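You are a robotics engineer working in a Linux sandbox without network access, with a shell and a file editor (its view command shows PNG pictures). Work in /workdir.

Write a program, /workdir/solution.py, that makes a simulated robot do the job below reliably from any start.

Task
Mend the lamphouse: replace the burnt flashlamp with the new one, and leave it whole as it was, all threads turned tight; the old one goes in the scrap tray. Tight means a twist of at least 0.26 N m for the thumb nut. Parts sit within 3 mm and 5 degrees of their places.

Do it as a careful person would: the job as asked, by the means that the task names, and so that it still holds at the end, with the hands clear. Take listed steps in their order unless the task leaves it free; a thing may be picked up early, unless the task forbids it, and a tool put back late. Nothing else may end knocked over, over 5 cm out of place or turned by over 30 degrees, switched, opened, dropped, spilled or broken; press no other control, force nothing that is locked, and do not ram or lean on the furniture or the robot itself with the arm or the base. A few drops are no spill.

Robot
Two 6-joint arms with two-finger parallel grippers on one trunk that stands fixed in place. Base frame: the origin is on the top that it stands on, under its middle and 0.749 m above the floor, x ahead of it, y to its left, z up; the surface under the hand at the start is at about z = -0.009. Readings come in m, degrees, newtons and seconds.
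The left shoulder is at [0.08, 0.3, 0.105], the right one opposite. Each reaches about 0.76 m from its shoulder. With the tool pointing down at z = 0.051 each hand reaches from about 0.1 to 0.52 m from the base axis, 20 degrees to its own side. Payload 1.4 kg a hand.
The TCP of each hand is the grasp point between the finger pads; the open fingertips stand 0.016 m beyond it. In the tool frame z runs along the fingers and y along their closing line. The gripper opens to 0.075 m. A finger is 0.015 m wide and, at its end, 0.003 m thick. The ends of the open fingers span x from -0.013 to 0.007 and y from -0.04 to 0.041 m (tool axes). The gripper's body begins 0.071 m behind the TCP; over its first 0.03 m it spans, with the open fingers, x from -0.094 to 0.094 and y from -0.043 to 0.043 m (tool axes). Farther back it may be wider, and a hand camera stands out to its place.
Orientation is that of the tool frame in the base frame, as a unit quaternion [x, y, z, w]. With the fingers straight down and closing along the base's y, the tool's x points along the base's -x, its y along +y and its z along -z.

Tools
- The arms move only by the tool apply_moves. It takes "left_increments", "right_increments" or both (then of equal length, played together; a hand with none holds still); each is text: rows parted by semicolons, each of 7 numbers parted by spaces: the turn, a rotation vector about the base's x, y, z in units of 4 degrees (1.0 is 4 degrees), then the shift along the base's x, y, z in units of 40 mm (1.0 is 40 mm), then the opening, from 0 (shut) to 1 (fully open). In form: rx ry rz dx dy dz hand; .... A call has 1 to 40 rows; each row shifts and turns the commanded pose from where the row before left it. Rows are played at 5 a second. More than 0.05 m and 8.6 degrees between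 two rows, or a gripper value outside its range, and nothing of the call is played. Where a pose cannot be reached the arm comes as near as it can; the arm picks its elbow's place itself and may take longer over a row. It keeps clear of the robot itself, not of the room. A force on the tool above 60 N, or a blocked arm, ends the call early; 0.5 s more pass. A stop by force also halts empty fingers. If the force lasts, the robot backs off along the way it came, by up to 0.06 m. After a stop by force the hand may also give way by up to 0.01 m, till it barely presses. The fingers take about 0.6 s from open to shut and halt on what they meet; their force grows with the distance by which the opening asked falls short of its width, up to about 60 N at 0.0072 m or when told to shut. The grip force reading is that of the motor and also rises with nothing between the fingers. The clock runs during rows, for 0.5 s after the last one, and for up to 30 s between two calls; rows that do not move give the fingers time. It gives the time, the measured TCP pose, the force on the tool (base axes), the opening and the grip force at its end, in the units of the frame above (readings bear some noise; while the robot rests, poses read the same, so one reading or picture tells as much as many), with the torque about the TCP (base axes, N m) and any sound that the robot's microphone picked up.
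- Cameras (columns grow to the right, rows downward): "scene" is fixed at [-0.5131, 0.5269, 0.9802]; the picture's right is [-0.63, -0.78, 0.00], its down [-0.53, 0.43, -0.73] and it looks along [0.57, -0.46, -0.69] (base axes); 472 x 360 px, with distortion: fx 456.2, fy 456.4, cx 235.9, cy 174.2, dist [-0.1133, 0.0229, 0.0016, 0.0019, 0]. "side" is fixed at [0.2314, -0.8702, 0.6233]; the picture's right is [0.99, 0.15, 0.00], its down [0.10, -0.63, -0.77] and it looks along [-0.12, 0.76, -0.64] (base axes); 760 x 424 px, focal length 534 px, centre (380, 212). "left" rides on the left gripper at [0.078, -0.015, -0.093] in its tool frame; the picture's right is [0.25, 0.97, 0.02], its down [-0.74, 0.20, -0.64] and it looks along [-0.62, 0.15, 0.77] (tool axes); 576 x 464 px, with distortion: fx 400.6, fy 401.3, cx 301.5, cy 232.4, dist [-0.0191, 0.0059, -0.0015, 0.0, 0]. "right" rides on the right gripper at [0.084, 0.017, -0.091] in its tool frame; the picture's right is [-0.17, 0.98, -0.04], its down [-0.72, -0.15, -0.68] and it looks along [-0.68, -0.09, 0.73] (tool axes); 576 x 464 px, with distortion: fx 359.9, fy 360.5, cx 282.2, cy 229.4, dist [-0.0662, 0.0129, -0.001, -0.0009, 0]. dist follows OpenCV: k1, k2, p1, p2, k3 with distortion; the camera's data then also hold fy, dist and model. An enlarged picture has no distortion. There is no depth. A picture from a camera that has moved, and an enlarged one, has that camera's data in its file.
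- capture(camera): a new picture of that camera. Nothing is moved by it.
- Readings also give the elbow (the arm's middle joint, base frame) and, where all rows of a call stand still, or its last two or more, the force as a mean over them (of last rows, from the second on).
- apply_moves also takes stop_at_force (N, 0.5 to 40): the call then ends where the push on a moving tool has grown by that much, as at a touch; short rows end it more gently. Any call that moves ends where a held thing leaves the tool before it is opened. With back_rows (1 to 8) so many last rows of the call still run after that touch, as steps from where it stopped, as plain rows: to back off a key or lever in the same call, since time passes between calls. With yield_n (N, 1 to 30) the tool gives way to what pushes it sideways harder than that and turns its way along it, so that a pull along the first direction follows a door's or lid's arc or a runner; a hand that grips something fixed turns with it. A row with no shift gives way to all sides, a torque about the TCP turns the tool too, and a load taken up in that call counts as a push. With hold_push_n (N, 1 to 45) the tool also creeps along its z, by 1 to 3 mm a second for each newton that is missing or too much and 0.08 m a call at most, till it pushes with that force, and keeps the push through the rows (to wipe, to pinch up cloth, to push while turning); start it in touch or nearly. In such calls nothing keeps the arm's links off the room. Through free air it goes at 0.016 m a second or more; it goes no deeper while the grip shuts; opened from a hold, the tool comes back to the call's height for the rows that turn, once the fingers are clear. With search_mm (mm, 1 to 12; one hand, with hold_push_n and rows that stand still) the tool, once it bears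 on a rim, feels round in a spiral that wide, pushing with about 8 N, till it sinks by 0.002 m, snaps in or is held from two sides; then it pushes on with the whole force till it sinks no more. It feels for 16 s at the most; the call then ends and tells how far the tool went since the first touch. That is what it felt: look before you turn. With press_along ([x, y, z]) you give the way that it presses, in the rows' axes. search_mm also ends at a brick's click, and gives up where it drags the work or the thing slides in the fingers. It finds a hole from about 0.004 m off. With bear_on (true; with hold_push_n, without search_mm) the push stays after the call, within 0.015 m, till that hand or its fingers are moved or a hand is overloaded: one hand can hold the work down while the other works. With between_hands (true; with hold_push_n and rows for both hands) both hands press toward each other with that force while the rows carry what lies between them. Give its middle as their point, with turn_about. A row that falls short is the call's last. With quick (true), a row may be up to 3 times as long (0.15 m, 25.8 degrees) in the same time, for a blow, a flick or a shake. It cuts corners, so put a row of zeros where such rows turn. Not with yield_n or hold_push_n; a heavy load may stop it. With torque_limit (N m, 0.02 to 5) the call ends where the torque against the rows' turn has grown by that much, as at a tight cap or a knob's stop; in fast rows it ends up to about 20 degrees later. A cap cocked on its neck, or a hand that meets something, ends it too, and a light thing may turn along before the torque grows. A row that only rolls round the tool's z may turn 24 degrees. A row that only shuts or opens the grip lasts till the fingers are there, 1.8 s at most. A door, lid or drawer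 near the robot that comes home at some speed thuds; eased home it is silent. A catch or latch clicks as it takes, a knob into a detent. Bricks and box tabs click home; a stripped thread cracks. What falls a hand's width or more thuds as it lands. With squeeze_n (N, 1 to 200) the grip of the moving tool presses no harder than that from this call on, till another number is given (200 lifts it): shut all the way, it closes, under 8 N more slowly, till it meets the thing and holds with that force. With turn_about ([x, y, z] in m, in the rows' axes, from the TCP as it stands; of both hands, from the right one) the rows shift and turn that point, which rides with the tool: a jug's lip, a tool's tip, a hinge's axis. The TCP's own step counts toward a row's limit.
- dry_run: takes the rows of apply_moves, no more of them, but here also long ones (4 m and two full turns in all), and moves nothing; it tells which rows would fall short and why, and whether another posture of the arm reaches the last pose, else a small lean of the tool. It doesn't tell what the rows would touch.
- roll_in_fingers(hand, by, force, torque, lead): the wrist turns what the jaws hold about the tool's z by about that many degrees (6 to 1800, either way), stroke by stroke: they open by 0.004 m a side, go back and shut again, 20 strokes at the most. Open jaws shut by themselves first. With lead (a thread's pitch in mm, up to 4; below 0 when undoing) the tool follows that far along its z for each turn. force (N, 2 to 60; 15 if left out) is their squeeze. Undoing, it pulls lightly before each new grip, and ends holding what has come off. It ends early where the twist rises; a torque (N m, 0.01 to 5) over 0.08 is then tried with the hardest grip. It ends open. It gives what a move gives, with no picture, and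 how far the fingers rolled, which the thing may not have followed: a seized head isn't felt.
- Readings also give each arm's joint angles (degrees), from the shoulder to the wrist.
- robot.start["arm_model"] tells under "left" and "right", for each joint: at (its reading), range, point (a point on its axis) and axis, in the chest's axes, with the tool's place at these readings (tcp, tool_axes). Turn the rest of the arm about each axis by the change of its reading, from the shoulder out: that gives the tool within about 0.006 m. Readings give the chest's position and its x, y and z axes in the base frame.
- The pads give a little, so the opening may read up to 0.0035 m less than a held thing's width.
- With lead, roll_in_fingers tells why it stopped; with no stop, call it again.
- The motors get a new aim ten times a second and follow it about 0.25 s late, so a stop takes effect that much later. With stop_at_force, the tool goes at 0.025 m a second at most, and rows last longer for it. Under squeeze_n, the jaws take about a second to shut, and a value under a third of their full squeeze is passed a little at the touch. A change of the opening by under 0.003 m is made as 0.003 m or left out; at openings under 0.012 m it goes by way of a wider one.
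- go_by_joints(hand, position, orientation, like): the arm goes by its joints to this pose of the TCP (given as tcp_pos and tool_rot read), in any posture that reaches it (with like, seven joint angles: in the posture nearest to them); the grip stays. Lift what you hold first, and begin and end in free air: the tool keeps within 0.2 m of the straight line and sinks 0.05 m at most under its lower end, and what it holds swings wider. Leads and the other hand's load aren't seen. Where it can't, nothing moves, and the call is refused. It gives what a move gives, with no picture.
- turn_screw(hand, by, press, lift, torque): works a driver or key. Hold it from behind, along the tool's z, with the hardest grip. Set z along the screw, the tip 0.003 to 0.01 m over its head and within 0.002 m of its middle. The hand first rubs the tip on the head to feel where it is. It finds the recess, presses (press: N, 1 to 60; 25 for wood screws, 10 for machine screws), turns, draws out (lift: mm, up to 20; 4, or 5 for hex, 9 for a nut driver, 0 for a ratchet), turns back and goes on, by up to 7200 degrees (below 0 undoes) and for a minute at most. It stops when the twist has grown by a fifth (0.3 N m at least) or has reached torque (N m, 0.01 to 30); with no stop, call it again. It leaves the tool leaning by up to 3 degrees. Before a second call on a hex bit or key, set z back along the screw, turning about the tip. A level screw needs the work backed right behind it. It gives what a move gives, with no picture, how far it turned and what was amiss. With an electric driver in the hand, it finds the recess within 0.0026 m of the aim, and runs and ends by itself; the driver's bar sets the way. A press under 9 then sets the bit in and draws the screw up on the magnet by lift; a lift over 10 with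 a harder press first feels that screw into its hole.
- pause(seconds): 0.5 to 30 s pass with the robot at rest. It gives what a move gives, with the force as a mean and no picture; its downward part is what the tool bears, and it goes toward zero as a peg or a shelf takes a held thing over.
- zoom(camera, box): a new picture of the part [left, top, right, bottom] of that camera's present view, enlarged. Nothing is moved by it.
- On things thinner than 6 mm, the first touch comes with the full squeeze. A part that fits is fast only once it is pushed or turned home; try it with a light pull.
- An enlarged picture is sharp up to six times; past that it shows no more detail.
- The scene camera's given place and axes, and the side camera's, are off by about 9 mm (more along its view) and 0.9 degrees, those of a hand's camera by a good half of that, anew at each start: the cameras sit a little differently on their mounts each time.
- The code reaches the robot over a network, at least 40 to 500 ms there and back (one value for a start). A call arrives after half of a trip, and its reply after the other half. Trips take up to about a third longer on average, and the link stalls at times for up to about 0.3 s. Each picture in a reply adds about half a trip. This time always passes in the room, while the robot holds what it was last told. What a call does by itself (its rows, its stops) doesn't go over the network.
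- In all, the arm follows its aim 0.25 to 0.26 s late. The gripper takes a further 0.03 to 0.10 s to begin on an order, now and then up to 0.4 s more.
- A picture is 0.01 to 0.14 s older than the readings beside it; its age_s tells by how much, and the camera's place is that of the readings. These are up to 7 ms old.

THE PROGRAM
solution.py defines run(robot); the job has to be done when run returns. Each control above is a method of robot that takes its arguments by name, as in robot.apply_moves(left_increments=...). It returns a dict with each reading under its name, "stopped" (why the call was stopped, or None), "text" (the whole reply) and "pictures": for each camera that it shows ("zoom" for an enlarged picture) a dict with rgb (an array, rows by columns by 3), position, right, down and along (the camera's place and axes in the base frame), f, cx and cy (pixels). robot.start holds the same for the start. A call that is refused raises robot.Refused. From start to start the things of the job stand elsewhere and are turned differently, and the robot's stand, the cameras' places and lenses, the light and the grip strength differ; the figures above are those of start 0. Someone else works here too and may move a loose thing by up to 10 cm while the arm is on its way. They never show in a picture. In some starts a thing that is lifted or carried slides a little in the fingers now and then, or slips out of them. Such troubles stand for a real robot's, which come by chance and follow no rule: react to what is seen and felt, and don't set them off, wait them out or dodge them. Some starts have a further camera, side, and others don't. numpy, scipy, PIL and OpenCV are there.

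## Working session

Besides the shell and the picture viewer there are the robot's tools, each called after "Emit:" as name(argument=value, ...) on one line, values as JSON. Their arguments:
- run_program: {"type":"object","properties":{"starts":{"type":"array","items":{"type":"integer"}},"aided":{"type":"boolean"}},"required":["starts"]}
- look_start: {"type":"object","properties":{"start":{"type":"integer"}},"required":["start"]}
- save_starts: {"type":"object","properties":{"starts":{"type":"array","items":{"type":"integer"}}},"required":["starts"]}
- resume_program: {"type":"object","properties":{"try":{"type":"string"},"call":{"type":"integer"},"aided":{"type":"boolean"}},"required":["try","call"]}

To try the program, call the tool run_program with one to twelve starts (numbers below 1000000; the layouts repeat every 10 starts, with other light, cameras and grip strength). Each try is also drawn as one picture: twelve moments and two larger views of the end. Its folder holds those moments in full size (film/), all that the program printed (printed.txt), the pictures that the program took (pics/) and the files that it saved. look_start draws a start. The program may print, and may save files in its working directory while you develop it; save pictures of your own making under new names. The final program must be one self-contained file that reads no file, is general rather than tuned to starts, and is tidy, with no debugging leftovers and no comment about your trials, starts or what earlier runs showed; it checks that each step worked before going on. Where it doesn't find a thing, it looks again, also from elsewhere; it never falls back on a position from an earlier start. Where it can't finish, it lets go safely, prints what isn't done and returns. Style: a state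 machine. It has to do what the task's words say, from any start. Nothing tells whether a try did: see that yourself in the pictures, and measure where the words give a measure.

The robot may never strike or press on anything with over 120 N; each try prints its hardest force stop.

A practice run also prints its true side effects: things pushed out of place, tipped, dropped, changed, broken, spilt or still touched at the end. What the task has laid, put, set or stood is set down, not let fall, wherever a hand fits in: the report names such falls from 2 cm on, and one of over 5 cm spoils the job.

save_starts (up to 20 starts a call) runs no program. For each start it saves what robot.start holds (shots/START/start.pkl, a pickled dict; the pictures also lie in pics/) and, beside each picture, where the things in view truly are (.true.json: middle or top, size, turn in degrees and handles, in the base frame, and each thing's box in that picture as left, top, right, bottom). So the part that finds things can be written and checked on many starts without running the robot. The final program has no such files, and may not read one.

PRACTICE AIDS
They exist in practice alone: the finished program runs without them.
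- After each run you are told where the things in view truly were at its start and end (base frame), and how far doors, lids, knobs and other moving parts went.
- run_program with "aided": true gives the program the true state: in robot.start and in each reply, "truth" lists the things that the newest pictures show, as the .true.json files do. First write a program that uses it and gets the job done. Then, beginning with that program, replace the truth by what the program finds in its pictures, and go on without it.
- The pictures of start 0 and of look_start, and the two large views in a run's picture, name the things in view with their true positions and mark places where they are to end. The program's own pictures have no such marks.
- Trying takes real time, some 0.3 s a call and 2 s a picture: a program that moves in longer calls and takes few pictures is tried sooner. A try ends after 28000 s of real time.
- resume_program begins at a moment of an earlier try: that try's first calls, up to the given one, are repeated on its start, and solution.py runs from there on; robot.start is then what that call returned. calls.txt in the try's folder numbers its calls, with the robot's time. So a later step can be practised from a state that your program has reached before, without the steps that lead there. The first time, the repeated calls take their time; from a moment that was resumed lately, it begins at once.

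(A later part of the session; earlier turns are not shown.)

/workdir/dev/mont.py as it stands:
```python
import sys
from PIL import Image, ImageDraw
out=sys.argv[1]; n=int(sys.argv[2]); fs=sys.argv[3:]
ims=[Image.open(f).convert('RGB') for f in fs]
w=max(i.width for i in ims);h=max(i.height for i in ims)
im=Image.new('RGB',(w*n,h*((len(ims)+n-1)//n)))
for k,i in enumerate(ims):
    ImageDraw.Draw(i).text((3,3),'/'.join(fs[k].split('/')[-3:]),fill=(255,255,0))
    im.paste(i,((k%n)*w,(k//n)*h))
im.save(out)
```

```bash
cd /workdir && ls runs/007_start5 | head -30; ls runs/007_start5/film; sed -n 1,140p runs/007_start5/dbg.txt | cut -c1-220
```

```text
calls.txt
dbg.txt
film
film.png
log.pkl
o0004_0.jpg
o0006_0.jpg
o0009_0.jpg
o0011_0.jpg
o0013_0.jpg
o0015_0.jpg
o0022_0.jpg
o0024_0.jpg
o0046_0.jpg
o0051_0.jpg
o0056_0.jpg
o0071_0.jpg
o0078_0.jpg
o0080_0.jpg
o0102_0.jpg
o0107_0.jpg
o0112_0.jpg
o0117_0.jpg
o0123_0.jpg
o0128_0.jpg
o0133_0.jpg
o0138_0.jpg
o0144_0.jpg
o0149_0.jpg
o0154_0.jpg
00_0s.png
01_20s.png
02_48s.png
03_67s.png
04_87s.png
05_114s.png
06_136s.png
07_177s.png
08_211s.png
09_251s.png
10_314s.png
11_352s.png
[4]   fit left 0.98 z=2.2 d=10.3mm/0.3 | left hand=0.98/66
[6]   fit left 1.00 z=0.5 d=0.1mm/0.1 | left hand=1.00/28
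[9]   fit left 0.91 z=1.8 d=10.9mm/3.2 | body=0.93/63 hood=0.00/0 plate=0.93/62 nut0=0.97/22 nut1=0.68/19
[11]   fit left 0.88 z=1.2 d=6.8mm/0.1 | body=0.81/29 hood=0.63/7 plate=0.87/59 nut0=0.99/19 nut1=0.99/17
[13]   fit left 0.94 z=2.5 d=4.2mm/0.3 | body=1.00/41 hood=0.00/0 plate=0.92/57 nut0=0.91/16 nut1=0.88/21
[13] scale 0.9479623853151785 0.9434782608695652 table -0.005791532675655119 [181.72  87.81  -5.79]
[15]   fit left 0.73 z=1.4 d=0.6mm/0.1 | body=0.86/53 hood=0.35/7 plate=0.56/66 nut0=0.96/24 nut1=0.84/21
[22]   fit left 0.70 z=1.1 d=0.9mm/0.1 | body=0.77/39 hood=0.21/6 plate=0.59/65 nut0=0.94/25 nut1=0.85/11
[24]   fit left 0.75 z=1.0 d=0.5mm/0.1 | body=0.75/41 hood=0.29/5 plate=0.70/57 nut0=0.93/27 nut1=0.85/6
[24] at 30.3 lag [ 0.43 -1.87  2.83  0.41  0.06 -0.24] F [ 0.1 -0.1  0.1] M [ 0.03 -0.01 -0.05] gap 42.5 0.1 q [ 62. -22. 132.  67.  90. -93.]
[24] nut in hand [ 0.15 -2.   21.74]
[25] stroke 0 turned 210 33.9 lag [ 0.    0.47  1.99  0.33 -0.03 -0.47] F [ 0.7 -0.3  0.8] M [ 0.05  0.38 -0.01] gap 23.0 59.1 q [ 34. -22. 132.  68.  90.  88.]
[26] TRUE [([0.188, 0.169, 0.07], 121.0, 0), ([0.185, 0.008, 0.07], 151.0, 0), ([0.186, 0.088, 0.034], -91.0, 0)]
[28] stroke 1 turned 420 40.8 lag [ 2.72  0.67  0.72  0.17  0.91 -0.39] F [1.8 0.3 2.5] M [ 0.2   0.19 -0.01] gap 24.5 28.9 q [ 34. -22. 132.  67.  91.  88.]
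[30] stroke 2 turned 630 47.5 lag [ 0.77  0.71  0.1   0.02  0.45 -0.38] F [ 1.1 -0.3 -0.1] M [0.08 0.11 0.  ] gap 24.1 27.5 q [ 34. -22. 132.  67.  90.  88.]
[32] stroke 3 turned 840 54.2 lag [ 0.31  1.08  1.05  0.1  -0.01 -0.47] F [ 0.1 -1.3  0.4] M [ 0.04 -0.08  0.  ] gap 23.4 20.6 q [ 34. -22. 132.  68.  90.  88.]
[34] stroke 4 turned 1050 60.8 lag [ 0.5   0.72  0.74  0.28  0.4  -0.48] F [0.  0.9 0.3] M [-0.06 -0.03  0.01] gap 24.5 33.0 q [ 34. -22. 132.  68.  90.  88.]
[35] TRUE [([0.188, 0.169, 0.072], -120.0, 0), ([0.185, 0.008, 0.07], 151.0, 0), ([0.186, 0.088, 0.034], -91.0, 0)]
[37] stroke 5 turned 1260 67.5 lag [ 0.79  0.77  0.11 -0.13  0.41 -0.38] F [ 1.2 -0.3  1.2] M [ 0.16  0.13 -0.05] gap 23.8 27.4 q [ 34. -22. 132.  68.  90.  88.]
[39] stroke 6 turned 1470 74.0 lag [-0.14  0.81  0.19  0.32  0.23 -0.74] F [-0.4 -0.4 -0.4] M [-0.08 -0.15 -0.03] gap 23.4 21.3 q [ 34. -22. 131.  68.  90.  88.]
[41] stroke 7 turned 1680 80.6 lag [ 0.28  0.87  0.89 -0.03  0.23 -0.48] F [0.1 0.1 2.5] M [ 0.11  0.1  -0.03] gap 24.5 28.9 q [ 34. -22. 131.  68.  90.  88.]
[43] stroke 8 turned 1890 87.2 lag [ 1.03  0.46  0.22 -0.26  0.42 -0.38] F [ 1.1 -0.8  0. ] M [ 0.13  0.1  -0.04] gap 23.8 27.2 q [ 34. -22. 132.  68.  90.  88.]
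[44] TRUE [([0.188, 0.169, 0.074], -6.0, 0), ([0.185, 0.008, 0.07], 151.0, 0), ([0.186, 0.088, 0.034], -91.0, 0)]
[45] pull rise 0.2 88.9 lag [-0.27 -0.48 -6.43 -0.02  0.31 -0.45] F [ 0.25 -0.65 -4.1 ] M [0.02 0.01 0.03] gap 23.8 27.1 q [ 34. -22. 131.  68.  90.  88.]
[46]   fit left 0.93 z=2.5 d=0.6mm/0.6 | body=1.00/28 hood=0.00/0 plate=0.88/50 nut0=0.96/18 nut1=0.00/0
[46] nut [-0.08  0.15  4.68 -0.28 -0.13 -0.  ] in hand [ 0.43  0.61 18.98]
[49] stroke 9 turned 2100 96.7 lag [ 0.28  1.09  0.84 -0.19  0.27 -0.38] F [ 0.1 -1.2  0.2] M [ 0.04  0.   -0.06] gap 23.8 27.5 q [ 34. -22. 131.  68.  90.  88.]
[50] pull rise 2.7 98.3 lag [ 0.31 -0.33 -3.38  0.05  0.18 -0.33] F [ 0.03 -0.5  -0.83] M [-0.01  0.    0.01] gap 23.8 28.0 q [ 34. -22. 131.  69.  90.  88.]
[51]   fit left 0.92 z=1.9 d=0.7mm/0.2 | body=1.00/27 hood=0.00/0 plate=0.85/48 nut0=0.99/18 nut1=0.00/0
[51] nut [-0.18  0.1   7.66 -0.31 -0.42 -0.  ] in hand [-0.09  0.44 19.8 ]
[54] stroke 10 turned 2310 106.0 lag [ 1.7   1.04  0.58 -0.27  0.5  -0.35] F [ 0.3 -0.2  0.1] M [ 0.02 -0.01 -0.02] gap 24.5 34.2 q [ 34. -22. 131.  68.  91.  88.]
[55] pull rise 3.7 107.6 lag [ 0.96 -0.49 -2.56 -0.04  0.33 -0.31] F [ 0.27 -0.63 -0.71] M [ 0.   -0.03  0.  ] gap 24.5 34.3 q [ 34. -22. 130.  69.  90.  88.]
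[56]   fit left 0.94 z=1.9 d=0.2mm/0.2 | body=1.00/27 hood=0.00/0 plate=0.89/48 nut0=0.99/19 nut1=0.00/0
[56] nut [-0.29 -0.08  9.02  0.08 -0.52  0.  ] in hand [ 1.13  0.4  19.45]
[57] TRUE [([0.187, 0.169, 0.079], 54.0, 2), ([0.185, 0.008, 0.07], 151.0, 0), ([0.186, 0.088, 0.034], -91.0, 0)]
[60] TRUE [([0.185, 0.171, 0.101], 54.0, 1), ([0.185, 0.008, 0.07], 151.0, 0), ([0.186, 0.088, 0.034], -91.0, 0)]
[65] down 123.0 lag [ 1.58 -1.28  3.34  0.23  0.41 -0.13] F [0.34 0.08 2.87] M [0.04 0.06 0.01] gap 24.5 34.4 q [-17.   2. 129.  46.  90.  -0.]
[65] above 0.3307133395186665
[69] SAVED
[71]   fit left 0.83 z=2.4 d=1.5mm/0.2 | body=0.93/24 hood=0.00/0 plate=0.80/49 nut1=0.78/24
[78]   fit left 0.88 z=3.8 d=1.2mm/0.1 | body=0.86/27 hood=0.06/6 plate=0.95/63 nut1=0.91/25
[80]   fit left 0.92 z=2.7 d=0.4mm/0.1 | body=0.93/30 hood=0.32/7 plate=0.97/60 nut1=0.93/27
[80] at 142.9 lag [ 0.41 -3.28  3.2   0.79 -0.11  0.07] F [-0.3  0.4 -0.3] M [-0.04  0.01 -0.03] gap 41.4 0.0 q [ 77.   8. 105.  63.  90. -99.]
[80] nut in hand [ 0.34 -3.45 22.04]
[81] stroke 0 turned 210 146.4 lag [ 0.73  1.29  2.58 -0.09  0.54 -0.31] F [ 2.7 -1.9  3. ] M [ 0.32  0.23 -0.01] gap 23.8 59.3 q [ 61.   8. 105.  64.  91.  95.]
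[82] TRUE [([0.27, 0.36, 0.003], 17.0, 0), ([0.185, 0.008, 0.071], 2.0, 0), ([0.186, 0.088, 0.034], -91.0, 0)]
[84] stroke 1 turned 420 153.1 lag [ 1.43  1.38  0.11  0.06  0.62 -0.34] F [0.2 0.3 1.9] M [-0.16 -0.21  0.  ] gap 24.5 33.6 q [ 61.   9. 105.  64.  91.  94.]
[86] stroke 2 turned 630 159.6 lag [ 1.2   1.34 -0.44  0.31  0.58 -0.34] F [ 1.2 -0.4  0.1] M [-0.04 -0.06 -0.01] gap 23.4 18.0 q [ 61.   9. 105.  64.  91.  94.]
[88] stroke 3 turned 840 166.6 lag [-0.32  2.1  -0.68  0.12  0.04 -0.44] F [ 1.3 -3.6  1.3] M [ 0.23  0.14 -0.02] gap 24.5 34.4 q [ 61.   9. 105.  64.  90.  94.]
[90] stroke 4 turned 1050 173.6 lag [ 1.31  1.85 -1.22 -0.12  0.61 -0.45] F [0.9 0.5 2.1] M [-0.04 -0.03 -0.02] gap 24.1 27.9 q [ 61.   9. 105.  64.  91.  94.]
[91] TRUE [([0.27, 0.36, 0.003], 17.0, 0), ([0.185, 0.007, 0.073], 113.0, 0), ([0.186, 0.088, 0.034], -91.0, 0)]
[93] stroke 5 turned 1260 180.3 lag [-0.66  2.12 -1.14 -0.09  0.4  -0.23] F [ 0.5 -1.2  1.2] M [ 0.03 -0.08 -0.03] gap 23.4 20.3 q [ 61.   9. 105.  64.  91.  95.]
[95] stroke 6 turned 1470 186.9 lag [ 0.07  2.22 -1.74 -0.16  0.31 -0.08] F [ 1.1 -2.1  0.7] M [ 0.15  0.15 -0.01] gap 24.5 33.5 q [ 61.   9. 105.  64.  90.  95.]
[97] stroke 7 turned 1680 193.4 lag [ 0.83  2.17 -1.02 -0.34  0.87 -0.35] F [ 1.1 -1.5  1.2] M [0.19 0.07 0.01] gap 23.8 27.2 q [ 61.   8. 105.  64.  91.  95.]
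[99] stroke 8 turned 1890 200.0 lag [ 0.83  2.19 -0.76 -0.1   0.47 -0.34] F [ 0.6 -0.9  0.9] M [0.04 0.01 0.02] gap 23.8 28.3 q [ 61.   9. 104.  64.  90.  94.]
[100] TRUE [([0.27, 0.36, 0.003], 17.0, 0), ([0.184, 0.007, 0.075], -129.0, 1), ([0.186, 0.088, 0.034], -91.0, 0)]
[101] pull rise 2.6 201.7 lag [-1.1   0.16 -5.22  0.44  0.57 -0.57] F [ 0.08 -0.23 -0.7 ] M [0.02 0.   0.  ] gap 23.8 28.2 q [ 61.   9. 104.  65.  91.  95.]
[102]   fit left 0.62 z=2.4 d=0.6mm/0.1 | body=0.82/63 hood=0.10/7 plate=0.65/63 nut1=0.04/19
[102] nut [ 0.05  0.04  1.27 -0.01  0.23  0.  ] in hand [-0.51  0.66 23.87]
[105] stroke 9 turned 2100 209.5 lag [ 0.04  2.19 -0.74 -0.11  0.47 -0.31] F [ 1.5 -2.   0. ] M [0.02 0.   0.  ] gap 24.5 34.5 q [ 61.   8. 104.  65.  90.  95.]
[106] pull rise 2.4 211.3 lag [-0.85  0.73 -5.4   0.22  0.47 -0.43] F [-0.23 -1.11 -0.7 ] M [ 0.01  0.   -0.01] gap 24.5 34.8 q [ 61.   8. 104.  65.  91.  95.]
[107]   fit left 0.62 z=2.3 d=0.7mm/0.2 | body=0.84/63 hood=0.10/8 plate=0.64/64 nut1=0.06/20
[107] nut [ 0.06  0.04 -2.73 -0.18  0.25  0.  ] in hand [-0.66  0.9  28.16]
[110] stroke 10 turned 2310 219.1 lag [ 0.64  2.34  0.11 -0.05  0.62 -0.29] F [ 0.3 -0.4  0.2] M [ 0.02 -0.01  0.02] gap 23.0 21.7 q [ 61.   8. 104.  65.  91.  95.]
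[111] pull rise 2.3 220.7 lag [-0.76  1.   -4.51  0.27  0.46 -0.66] F [ 0.13 -0.75 -0.98] M [ 0.03 -0.07 -0.02] gap 23.0 22.1 q [ 61.   8. 104.  66.  91.  94.]
[112]   fit left 0.63 z=1.5 d=0.5mm/0.2 | body=0.85/65 hood=0.13/8 plate=0.65/66 nut1=0.08/21
[112] nut [ 0.07  0.02 -2.3  -0.18  0.26  0.  ] in hand [-0.31  0.73 29.1 ]
[115] stroke 11 turned 2520 228.5 lag [ 0.48  2.04 -0.35 -0.22  0.55 -0.04] F [ 1.5 -0.7  0.7] M [ 0.01 -0.01 -0.06] gap 24.1 27.8 q [ 61.   8. 104.  65.  91.  95.]
[116] pull rise 1.9 230.1 lag [-0.26  0.64 -5.53  0.05  0.66 -0.38] F [ 0.2  -0.66 -0.69] M [-0.05 -0.03 -0.02] gap 24.1 27.7 q [ 61.   8. 104.  65.  91.  95.]
[117]   fit left 0.61 z=1.8 d=0.6mm/0.3 | body=0.79/67 hood=0.10/8 plate=0.64/66 nut1=0.11/21
[117] nut [ 0.11  0.12 -4.75 -0.36  0.04  0.  ] in hand [ 0.41  0.67 31.68]
[120] stroke 12 turned 2730 237.9 lag [ 0.78  2.42 -0.96 -0.05  0.66 -0.33] F [ 1.9 -0.6  0.7] M [0.03 0.   0.01] gap 24.1 27.6 q [ 61.   8. 104.  65.  91.  94.]
[121] TRUE [([0.27, 0.36, 0.003], 17.0, 0), ([0.184, 0.007, 0.075], -20.0, 1), ([0.186, 0.088, 0.034], -91.0, 0)]
[122] pull rise 3.7 239.8 lag [-0.36  1.05 -4.01 -0.1   0.5  -0.34] F [ 0.05 -0.31 -1.07] M [-0.01  0.    0.  ] gap 24.1 27.9 q [ 61.   8. 104.  66.  91.  95.]
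[123]   fit left 0.62 z=1.4 d=0.5mm/0.3 | body=0.83/62 hood=0.10/7 plate=0.65/66 nut1=0.09/21
[123] nut [ 0.11  0.15 -3.44 -0.4  -0.13  0.01] in hand [ 0.15  0.63 32.21]
[126] stroke 13 turned 2940 247.6 lag [ 0.57  2.68 -0.83 -0.32  0.71 -0.32] F [ 0.  -0.8  1.6] M [-0.03 -0.04 -0.06] gap 23.0 22.4 q [ 61.   8. 104.  65.  91.  94.]
[127] pull rise 3.6 249.3 lag [-0.75  0.59 -4.15  0.09  0.56 -0.47] F [-0.06 -0.25 -0.61] M [-0.07 -0.02 -0.01] gap 23.0 22.5 q [ 61.   8. 104.  66.  91.  95.]
[128]   fit left 0.64 z=1.2 d=0.3mm/0.3 | body=0.86/63 hood=0.10/8 plate=0.66/66 nut1=0.13/21
[128] nut [ 0.09  0.19 -3.39 -0.47 -0.3   0.01] in hand [-0.25  0.63 32.86]
[131] stroke 14 turned 3150 257.2 lag [ 0.29  2.27  0.72 -0.29  0.6  -0.29] F [ 1.4 -0.7 -0.6] M [-0.01 -0.02 -0.02] gap 24.5 28.0 q [ 61.   8. 104.  65.  91.  94.]
[132] pull rise 1.6 258.8 lag [-0.38  0.95 -4.76  0.09  0.57 -0.41] F [-0.28 -0.64 -0.83] M [ 0.03 -0.04  0.01] gap 24.5 28.0 q [ 61.   8. 103.  66.  91.  95.]
[133]   fit left 0.61 z=1.6 d=0.5mm/0.4 | body=0.78/68 hood=0.05/8 plate=0.66/66 nut1=0.14/23
[133] nut [ 0.08  0.21 -6.12 -0.57 -0.48  0.01] in hand [ 0.32  0.72 35.62]
[136] stroke 15 turned 3360 266.5 lag [-0.01  2.5   0.05  0.1   0.6  -0.51] F [ 1.7 -0.9  1.1] M [-0.02 -0.02 -0.02] gap 24.1 27.2 q [ 61.   8. 103.  66.  91.  94.]
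[137] pull rise 2.1 268.1 lag [-0.73  1.46 -4.81  0.38  0.6  -0.52] F [-0.27 -0.84 -0.88] M [ 0.01 -0.03 -0.02] gap 24.1 26.6 q [ 61.   8. 103.  67.  91.  95.]
[138]   fit left 0.61 z=1.5 d=0.3mm/0.4 | body=0.79/67 hood=0.09/8 plate=0.65/66 nut1=0.11/22
[138] nut [ 0.11  0.29 -4.6  -0.85 -0.55  0.01] in hand [-0.46  0.63 34.7 ]
[141] stroke 16 turned 3570 276.0 lag [-0.35  2.05 -0.25 -0.11  0.46 -0.11] F [ 0.7 -1.3  0.7] M [ 0.   -0.01 -0.04] gap 23.0 22.7 q [ 61.   8. 104.  66.  90.  95.]
[142] TRUE [([0.27, 0.36, 0.003], 17.0, 0), ([0.184, 0.008, 0.075], 101.0, 0), ([0.186, 0.088, 0.034], -91.0, 0)]
[143] pull rise 3.1 277.7 lag [-1.65  0.79 -4.08  0.16  0.39 -0.37] F [ 0.44 -0.55 -0.91] M [-0.04 -0.04  0.  ] gap 23.0 22.1 q [ 61.   8. 103.  67.  90.  95.]
[144]   fit left 0.61 z=1.3 d=0.5mm/0.3 | body=0.78/68 hood=0.10/7 plate=0.64/66 nut1=0.13/21
[144] nut [ 0.08  0.31 -4.61 -0.72 -0.9   0.02] in hand [-1.1   0.43 36.09]
[147] stroke 17 turned 3780 285.5 lag [-0.01  2.    0.84 -0.12  0.49 -0.45] F [ 1.1 -1.5  1. ] M [ 0.01 -0.02 -0.01] gap 24.1 28.1 q [ 61.   8. 103.  66.  90.  94.]
[148] pull rise 2.1 287.1 lag [-1.4   0.68 -4.    0.13  0.51 -0.36] F [ 0.23 -0.91 -0.7 ] M [-0.02 -0.02 -0.04] gap 24.1 28.2 q [ 61.   8. 103.  67.  91.  95.]
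[149]   fit left 0.61 z=1.4 d=0.7mm/0.4 | body=0.79/67 hood=0.05/8 plate=0.66/66 nut1=0.14/23
[149] nut [ 0.08  0.28 -4.82 -0.52 -1.16  0.02] in hand [-0.79  0.43 36.96]
[152] stroke 18 turned 3990 294.9 lag [ 0.53  2.5   0.93 -0.13  0.93 -0.44] F [ 0.8 -1.8 -0.1] M [ 0.02 -0.02 -0.01] gap 23.8 27.3 q [ 61.   8. 103.  66.  91.  94.]
[153] pull rise 1.9 296.5 lag [-1.17  0.83 -3.96 -0.02  0.62 -0.34] F [ 0.6  -0.38 -0.95] M [0.   0.   0.01] gap 23.8 28.0 q [ 61.   8. 103.  67.  91.  95.]
[154]   fit left 0.60 z=1.5 d=0.7mm/0.4 | body=0.80/67 hood=0.06/7 plate=0.64/66 nut1=0.11/24
[154] nut [ 0.1   0.3  -5.89 -0.31 -1.47  0.02] in hand [-0.13  0.37 38.68]
[157] apply_moves {'stopped': 'stopped in row 8 (left hand): the held thing left the tool; the commanded pose is now the measured one', 'stopped in row 8 (left hand)': 'the held thing left the tool; the commanded pose is
[157] stroke 19 turned 4200 303.2 lag [0. 0. 0. 0. 0. 0.] F [ 1.3  0.5 -2. ] M [-0.03  0.04 -0.04] gap 20.9 0.1 q [67. 18. 89. 65. 90. 11.]
[158] pull rise 2.4 307.0 lag [ 8.11 22.8  -5.09 -4.5   2.36  1.05] F [ 3.79 -2.66 -1.11] M [-0.01 -0.06 -0.02] gap 20.5 0.0 q [ 60.   8. 102.  63.  93.  95.]
[159]   fit left 0.66 z=4.1 d=4.4mm/1.0 | body=0.80/49 hood=0.00/0 plate=0.74/71 nut1=0.21/27
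[159] nut [ 0.34  0.08 -4.73 -0.07 -1.41 -0.02] in hand [11.74 28.05 36.51]
[162] apply_moves {'stopped': 'stopped in row 9 (left hand): the held thing left the tool; the commanded pose is now the measured one', 'stopped in row 9 (left hand)': 'the held thing left the tool; the commanded pose is
[162] stroke 20 turned 4410 314.1 lag [0. 0. 0. 0. 0. 0.] F [ 0.2 -0.1 -1.3] M [-0.02 -0.03 -0.01] gap 19.4 0.1 q [66. 19. 90. 65. 90. 15.]
[163] TRUE [([0.27, 0.36, 0.003], 17.0, 0), ([0.183, 0.008, 0.075], 114.0, 0), ([0.185, 0.088, 0.034], -92.0, 0)]
[164] pull rise 3.4 318.0 lag [ 9.97 19.52 -6.59 -3.91  2.67  0.81] F [ 4.28 -1.74 -1.04] M [-0.05 -0.03 -0.05] gap 19.4 0.1 q [ 60.   8. 102.  63.  93.  95.]
[165]   fit left 0.82 z=6.0 d=5.1mm/1.3 | body=0.87/44 hood=0.00/0 plate=0.75/73 nut1=0.94/27
[165] nut [ 0.85 -0.38  4.16  0.03 -0.93 -0.14] in hand [15.02 23.82 26.96]
[168] apply_moves {'stopped': 'stopped in row 11 (left hand): the held thing left the tool; the commanded pose is now the measured one', 'stopped in row 11 (left hand)': 'the held thing left the tool; the commanded pose 
[168] stroke 21 turned 4620 325.6 lag [0. 0. 0. 0. 0. 0.] F [0.4 0.  0.7] M [-0.03 -0.05 -0.05] gap 23.4 13.0 q [62. 14. 96. 67. 90. 57.]
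[169] apply_moves {'stopped': 'stopped in row 9 (left hand): the held thing left the tool; the commanded pose is now the measured one', 'stopped in row 9 (left hand)': 'the held thing left the tool; the commanded pose is
[169] pull rise 9.8 327.9 lag [0. 0. 0. 0. 0. 0.] F [ 0.27 -0.78  0.62] M [ 0.04 -0.02 -0.01] gap 20.9 0.2 q [ 60.   8. 102.  68.  90.  94.]
[170]   fit left 0.64 z=3.1 d=2.3mm/1.0 | body=0.84/63 hood=0.14/6 plate=0.73/72 nut1=0.01/24
[170] nut [ 0.82 -0.37  6.1   0.02 -0.94 -0.15] in hand [ 4.87  1.15 32.69]
[173] stroke 22 turned 4830 335.7 lag [-0.69 -0.38 -0.62  0.15  0.05 -0.29] F [ 1.1 -0.1  0.7] M [0.   0.01 0.  ] gap 20.9 0.0 q [ 61.   8. 103.  67.  90.  94.]
[174] pull rise 4.9 337.5 lag [ 0.06 -1.82 -2.73  0.73  0.   -0.03] F [-0.18  0.32 -0.56] M [ 0.02 -0.04 -0.02] gap 20.9 0.0 q [ 61.   8. 102.  68.  90.  95.]
[175]   fit left 0.65 z=3.0 d=1.6mm/0.8 | body=0.84/63 hood=0.15/6 plate=0.71/68 nut1=0.14/24
[175] nut [ 0.84 -0.34 11.21 -0.2  -0.69 -0.14] in hand [ 2.16 -2.02 25.86]
[178] stroke 23 turned 5040 345.3 lag [-0.23  0.49 -1.15  0.45  0.01 -0.34] F [ 0.9 -2.1  0.8] M [-0.01  0.   -0.04] gap 20.9 0.1 q [ 61.   8. 103.  67.  90.  94.]
[179] pull rise 3.6 347.1 lag [-0.21 -1.7  -4.55  0.79  0.16 -0.48] F [-0.06 -0.03 -0.44] M [-0.02  0.03  0.02] gap 20.9 0.0 q [ 61.   8. 102.  68.  90.  94.]
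[180]   fit left 0.66 z=2.3 d=1.2mm/0.7 | body=0.84/62 hood=0.17/8 plate=0.72/69 nut1=0.14/22
[180] nut [ 0.91 -0.3  11.34 -0.33 -0.23 -0.14] in hand [ 1.27 -2.31 24.61]
[183] TRUE [([0.27, 0.36, 0.003], 17.0, 0), ([0.197, -0.04, 0.003], -8.0, 0), ([0.184, 0.088, 0.034], -92.0, 0)]
[183] real s 382
```

View /workdir/start0/pics/000_side.png

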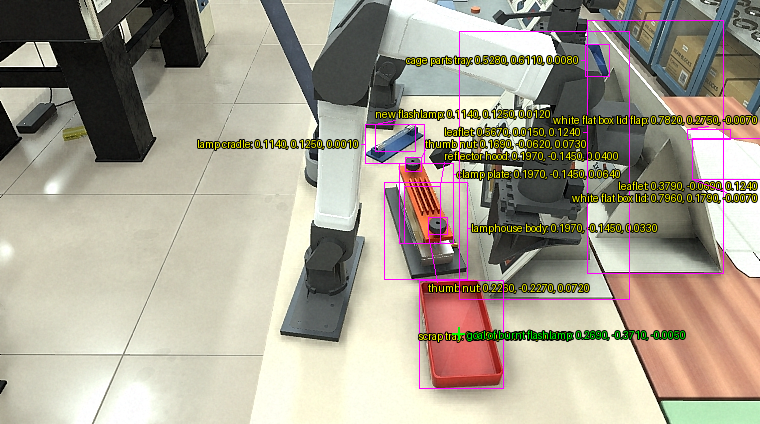

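View /workdir/start0/pics/000_scene.png

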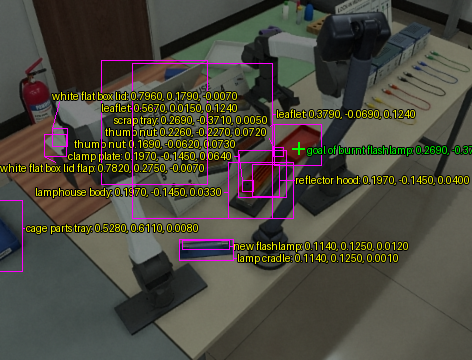

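```bash
cd /workdir && ls view; for r in runs/00[2-4]*; do echo $r; ls $r/pics | grep png | tr '\n' ' '; echo; done
```

```text
all_scene.png
all_side.png
m.png
runs/002_start2
000_left.png 000_right.png 000_scene.png 000_side.png 001_zoom.png 002_zoom.png 003_zoom.png 004_zoom.png 005_zoom.png 006_zoom.png 007_zoom.png 008_zoom.png 009_zoom.png 
runs/003_start1
000_left.png 000_right.png 000_scene.png 000_side.png 001_zoom.png 019_zoom.png 
runs/004_start0
000_left.png 000_right.png 000_scene.png 000_side.png 003_right.png 004_zoom.png 006_right.png 007_zoom.png 009_right.png 011_zoom.png 013_right.png 014_zoom.png 018_right.png 021_right.png 025_right.png 028_right.png 032_right.png 035_right.png 039_right.png 043_right.png 046_right.png 050_right.png 053_right.png 056_right.png 060_right.png 
runs/004_start3
000_left.png 000_right.png 000_scene.png 000_side.png 003_left.png 004_zoom.png 006_left.png 007_zoom.png 010_left.png 011_zoom.png 013_left.png 014_zoom.png 018_left.png 021_left.png 025_left.png 028_left.png 032_left.png 035_left.png 039_left.png 043_left.png 046_left.png 050_left.png 053_left.png 057_left.png 060_left.png 
runs/004_start5
000_left.png 000_right.png 000_scene.png 000_side.png 003_left.png 004_zoom.png 006_left.png 007_zoom.png 010_left.png 011_zoom.png 013_left.png 014_zoom.png 018_left.png 021_left.png 025_left.png 028_left.png 031_left.png 035_left.png 038_left.png 042_left.png 045_left.png 049_left.png 052_left.png 056_left.png 059_left.png 
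```

```bash
cd /workdir && python3 dev/mont.py view/m.png 3 runs/002_start2/pics/00[1-9]_zoom.png && python3 -c "
from PIL import Image
im=Image.open('view/m.png'); print(im.size); im.thumbnail((1700,1700)); im.save('view/m.png')"
```

```text
(2280, 1272)
```

View /workdir/view/m.png

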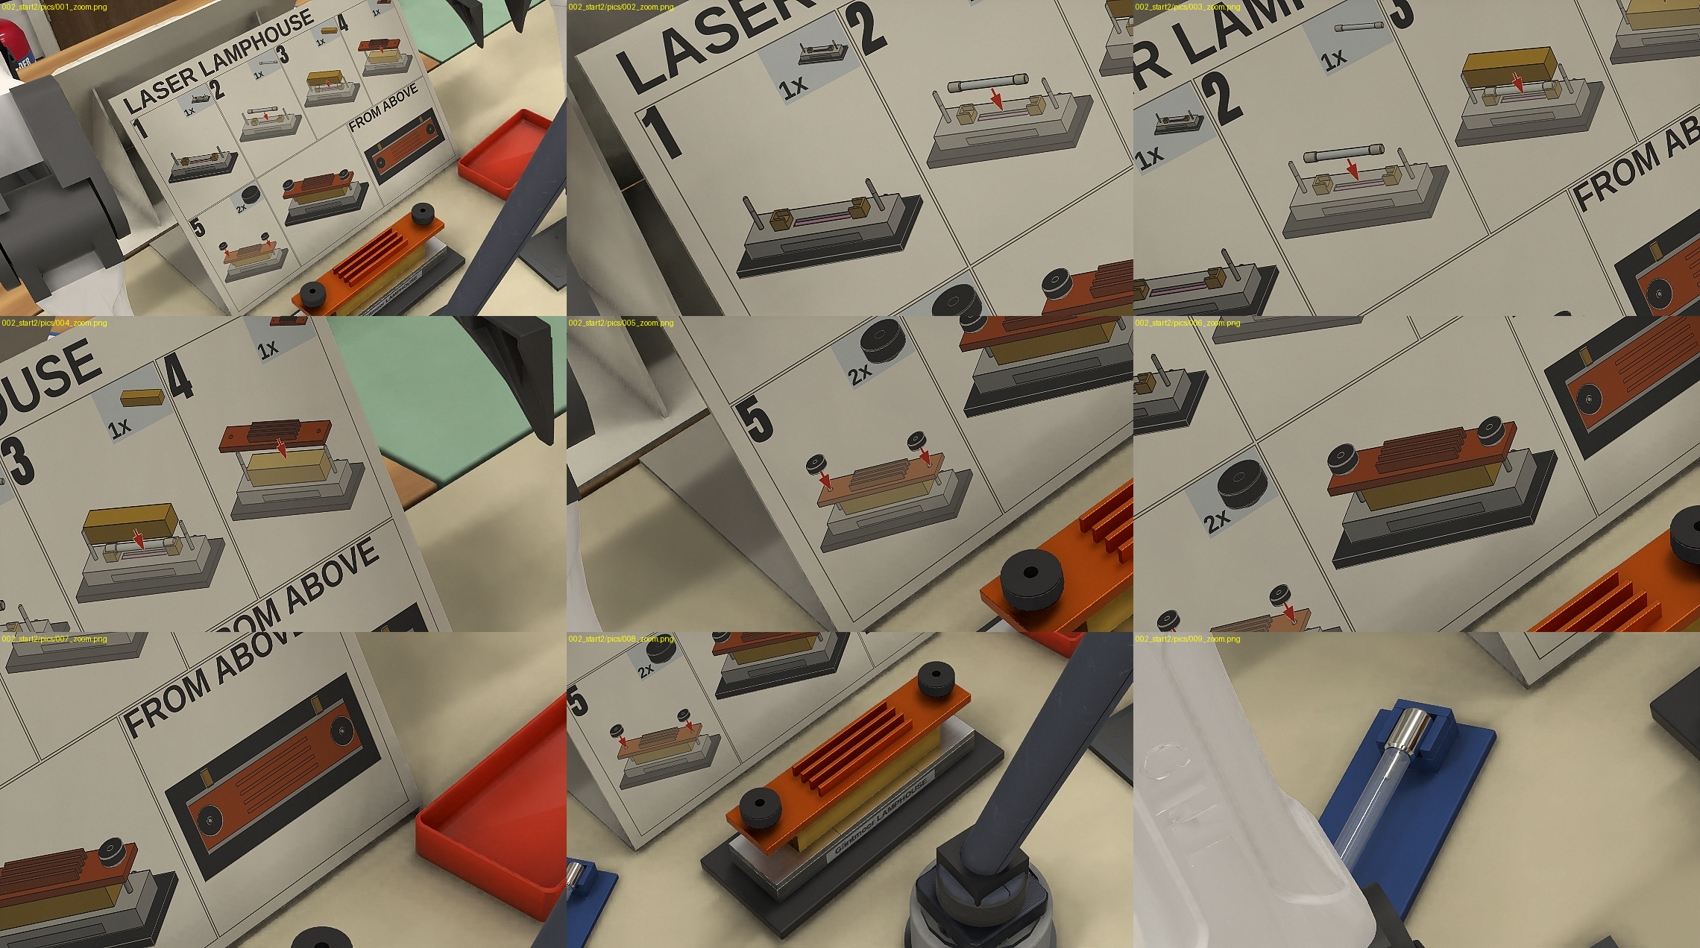

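```bash
cd /workdir && python3 dev/mont.py view/m.png 2 shots/5/pics/*.png && cat shots/5/pics/*scene*.true.json | python3 -c "
import json,sys
for t in json.load(sys.stdin): print(t)" | cut -c1-250; cat dev/summ.py
```

```text
time_s
things
import json,pickle,sys,os,glob
for s in sorted(int(x) for x in os.listdir('shots')):
    f=f'shots/{s}/pics/000_scene.true.json'
    d=pickle.load(open(f'shots/{s}/start.pkl','rb'))
    print('==',s,list(d['pictures']),d['left_tcp_pos'],d['right_tcp_pos'],'scene',d['pictures']['scene']['position'], 'side', d['pictures'].get('side',{}).get('position'))
    if not os.path.exists(f): continue
    for t in json.load(open(f))['things']:
        if t['name'] in('scrap',): continue
        if 'size' in t: print('   ',t['name'],t.get('centre'),t.get('size'),t.get('yaw'),t.get('tilt'),t.get('foot_top_z'))
```

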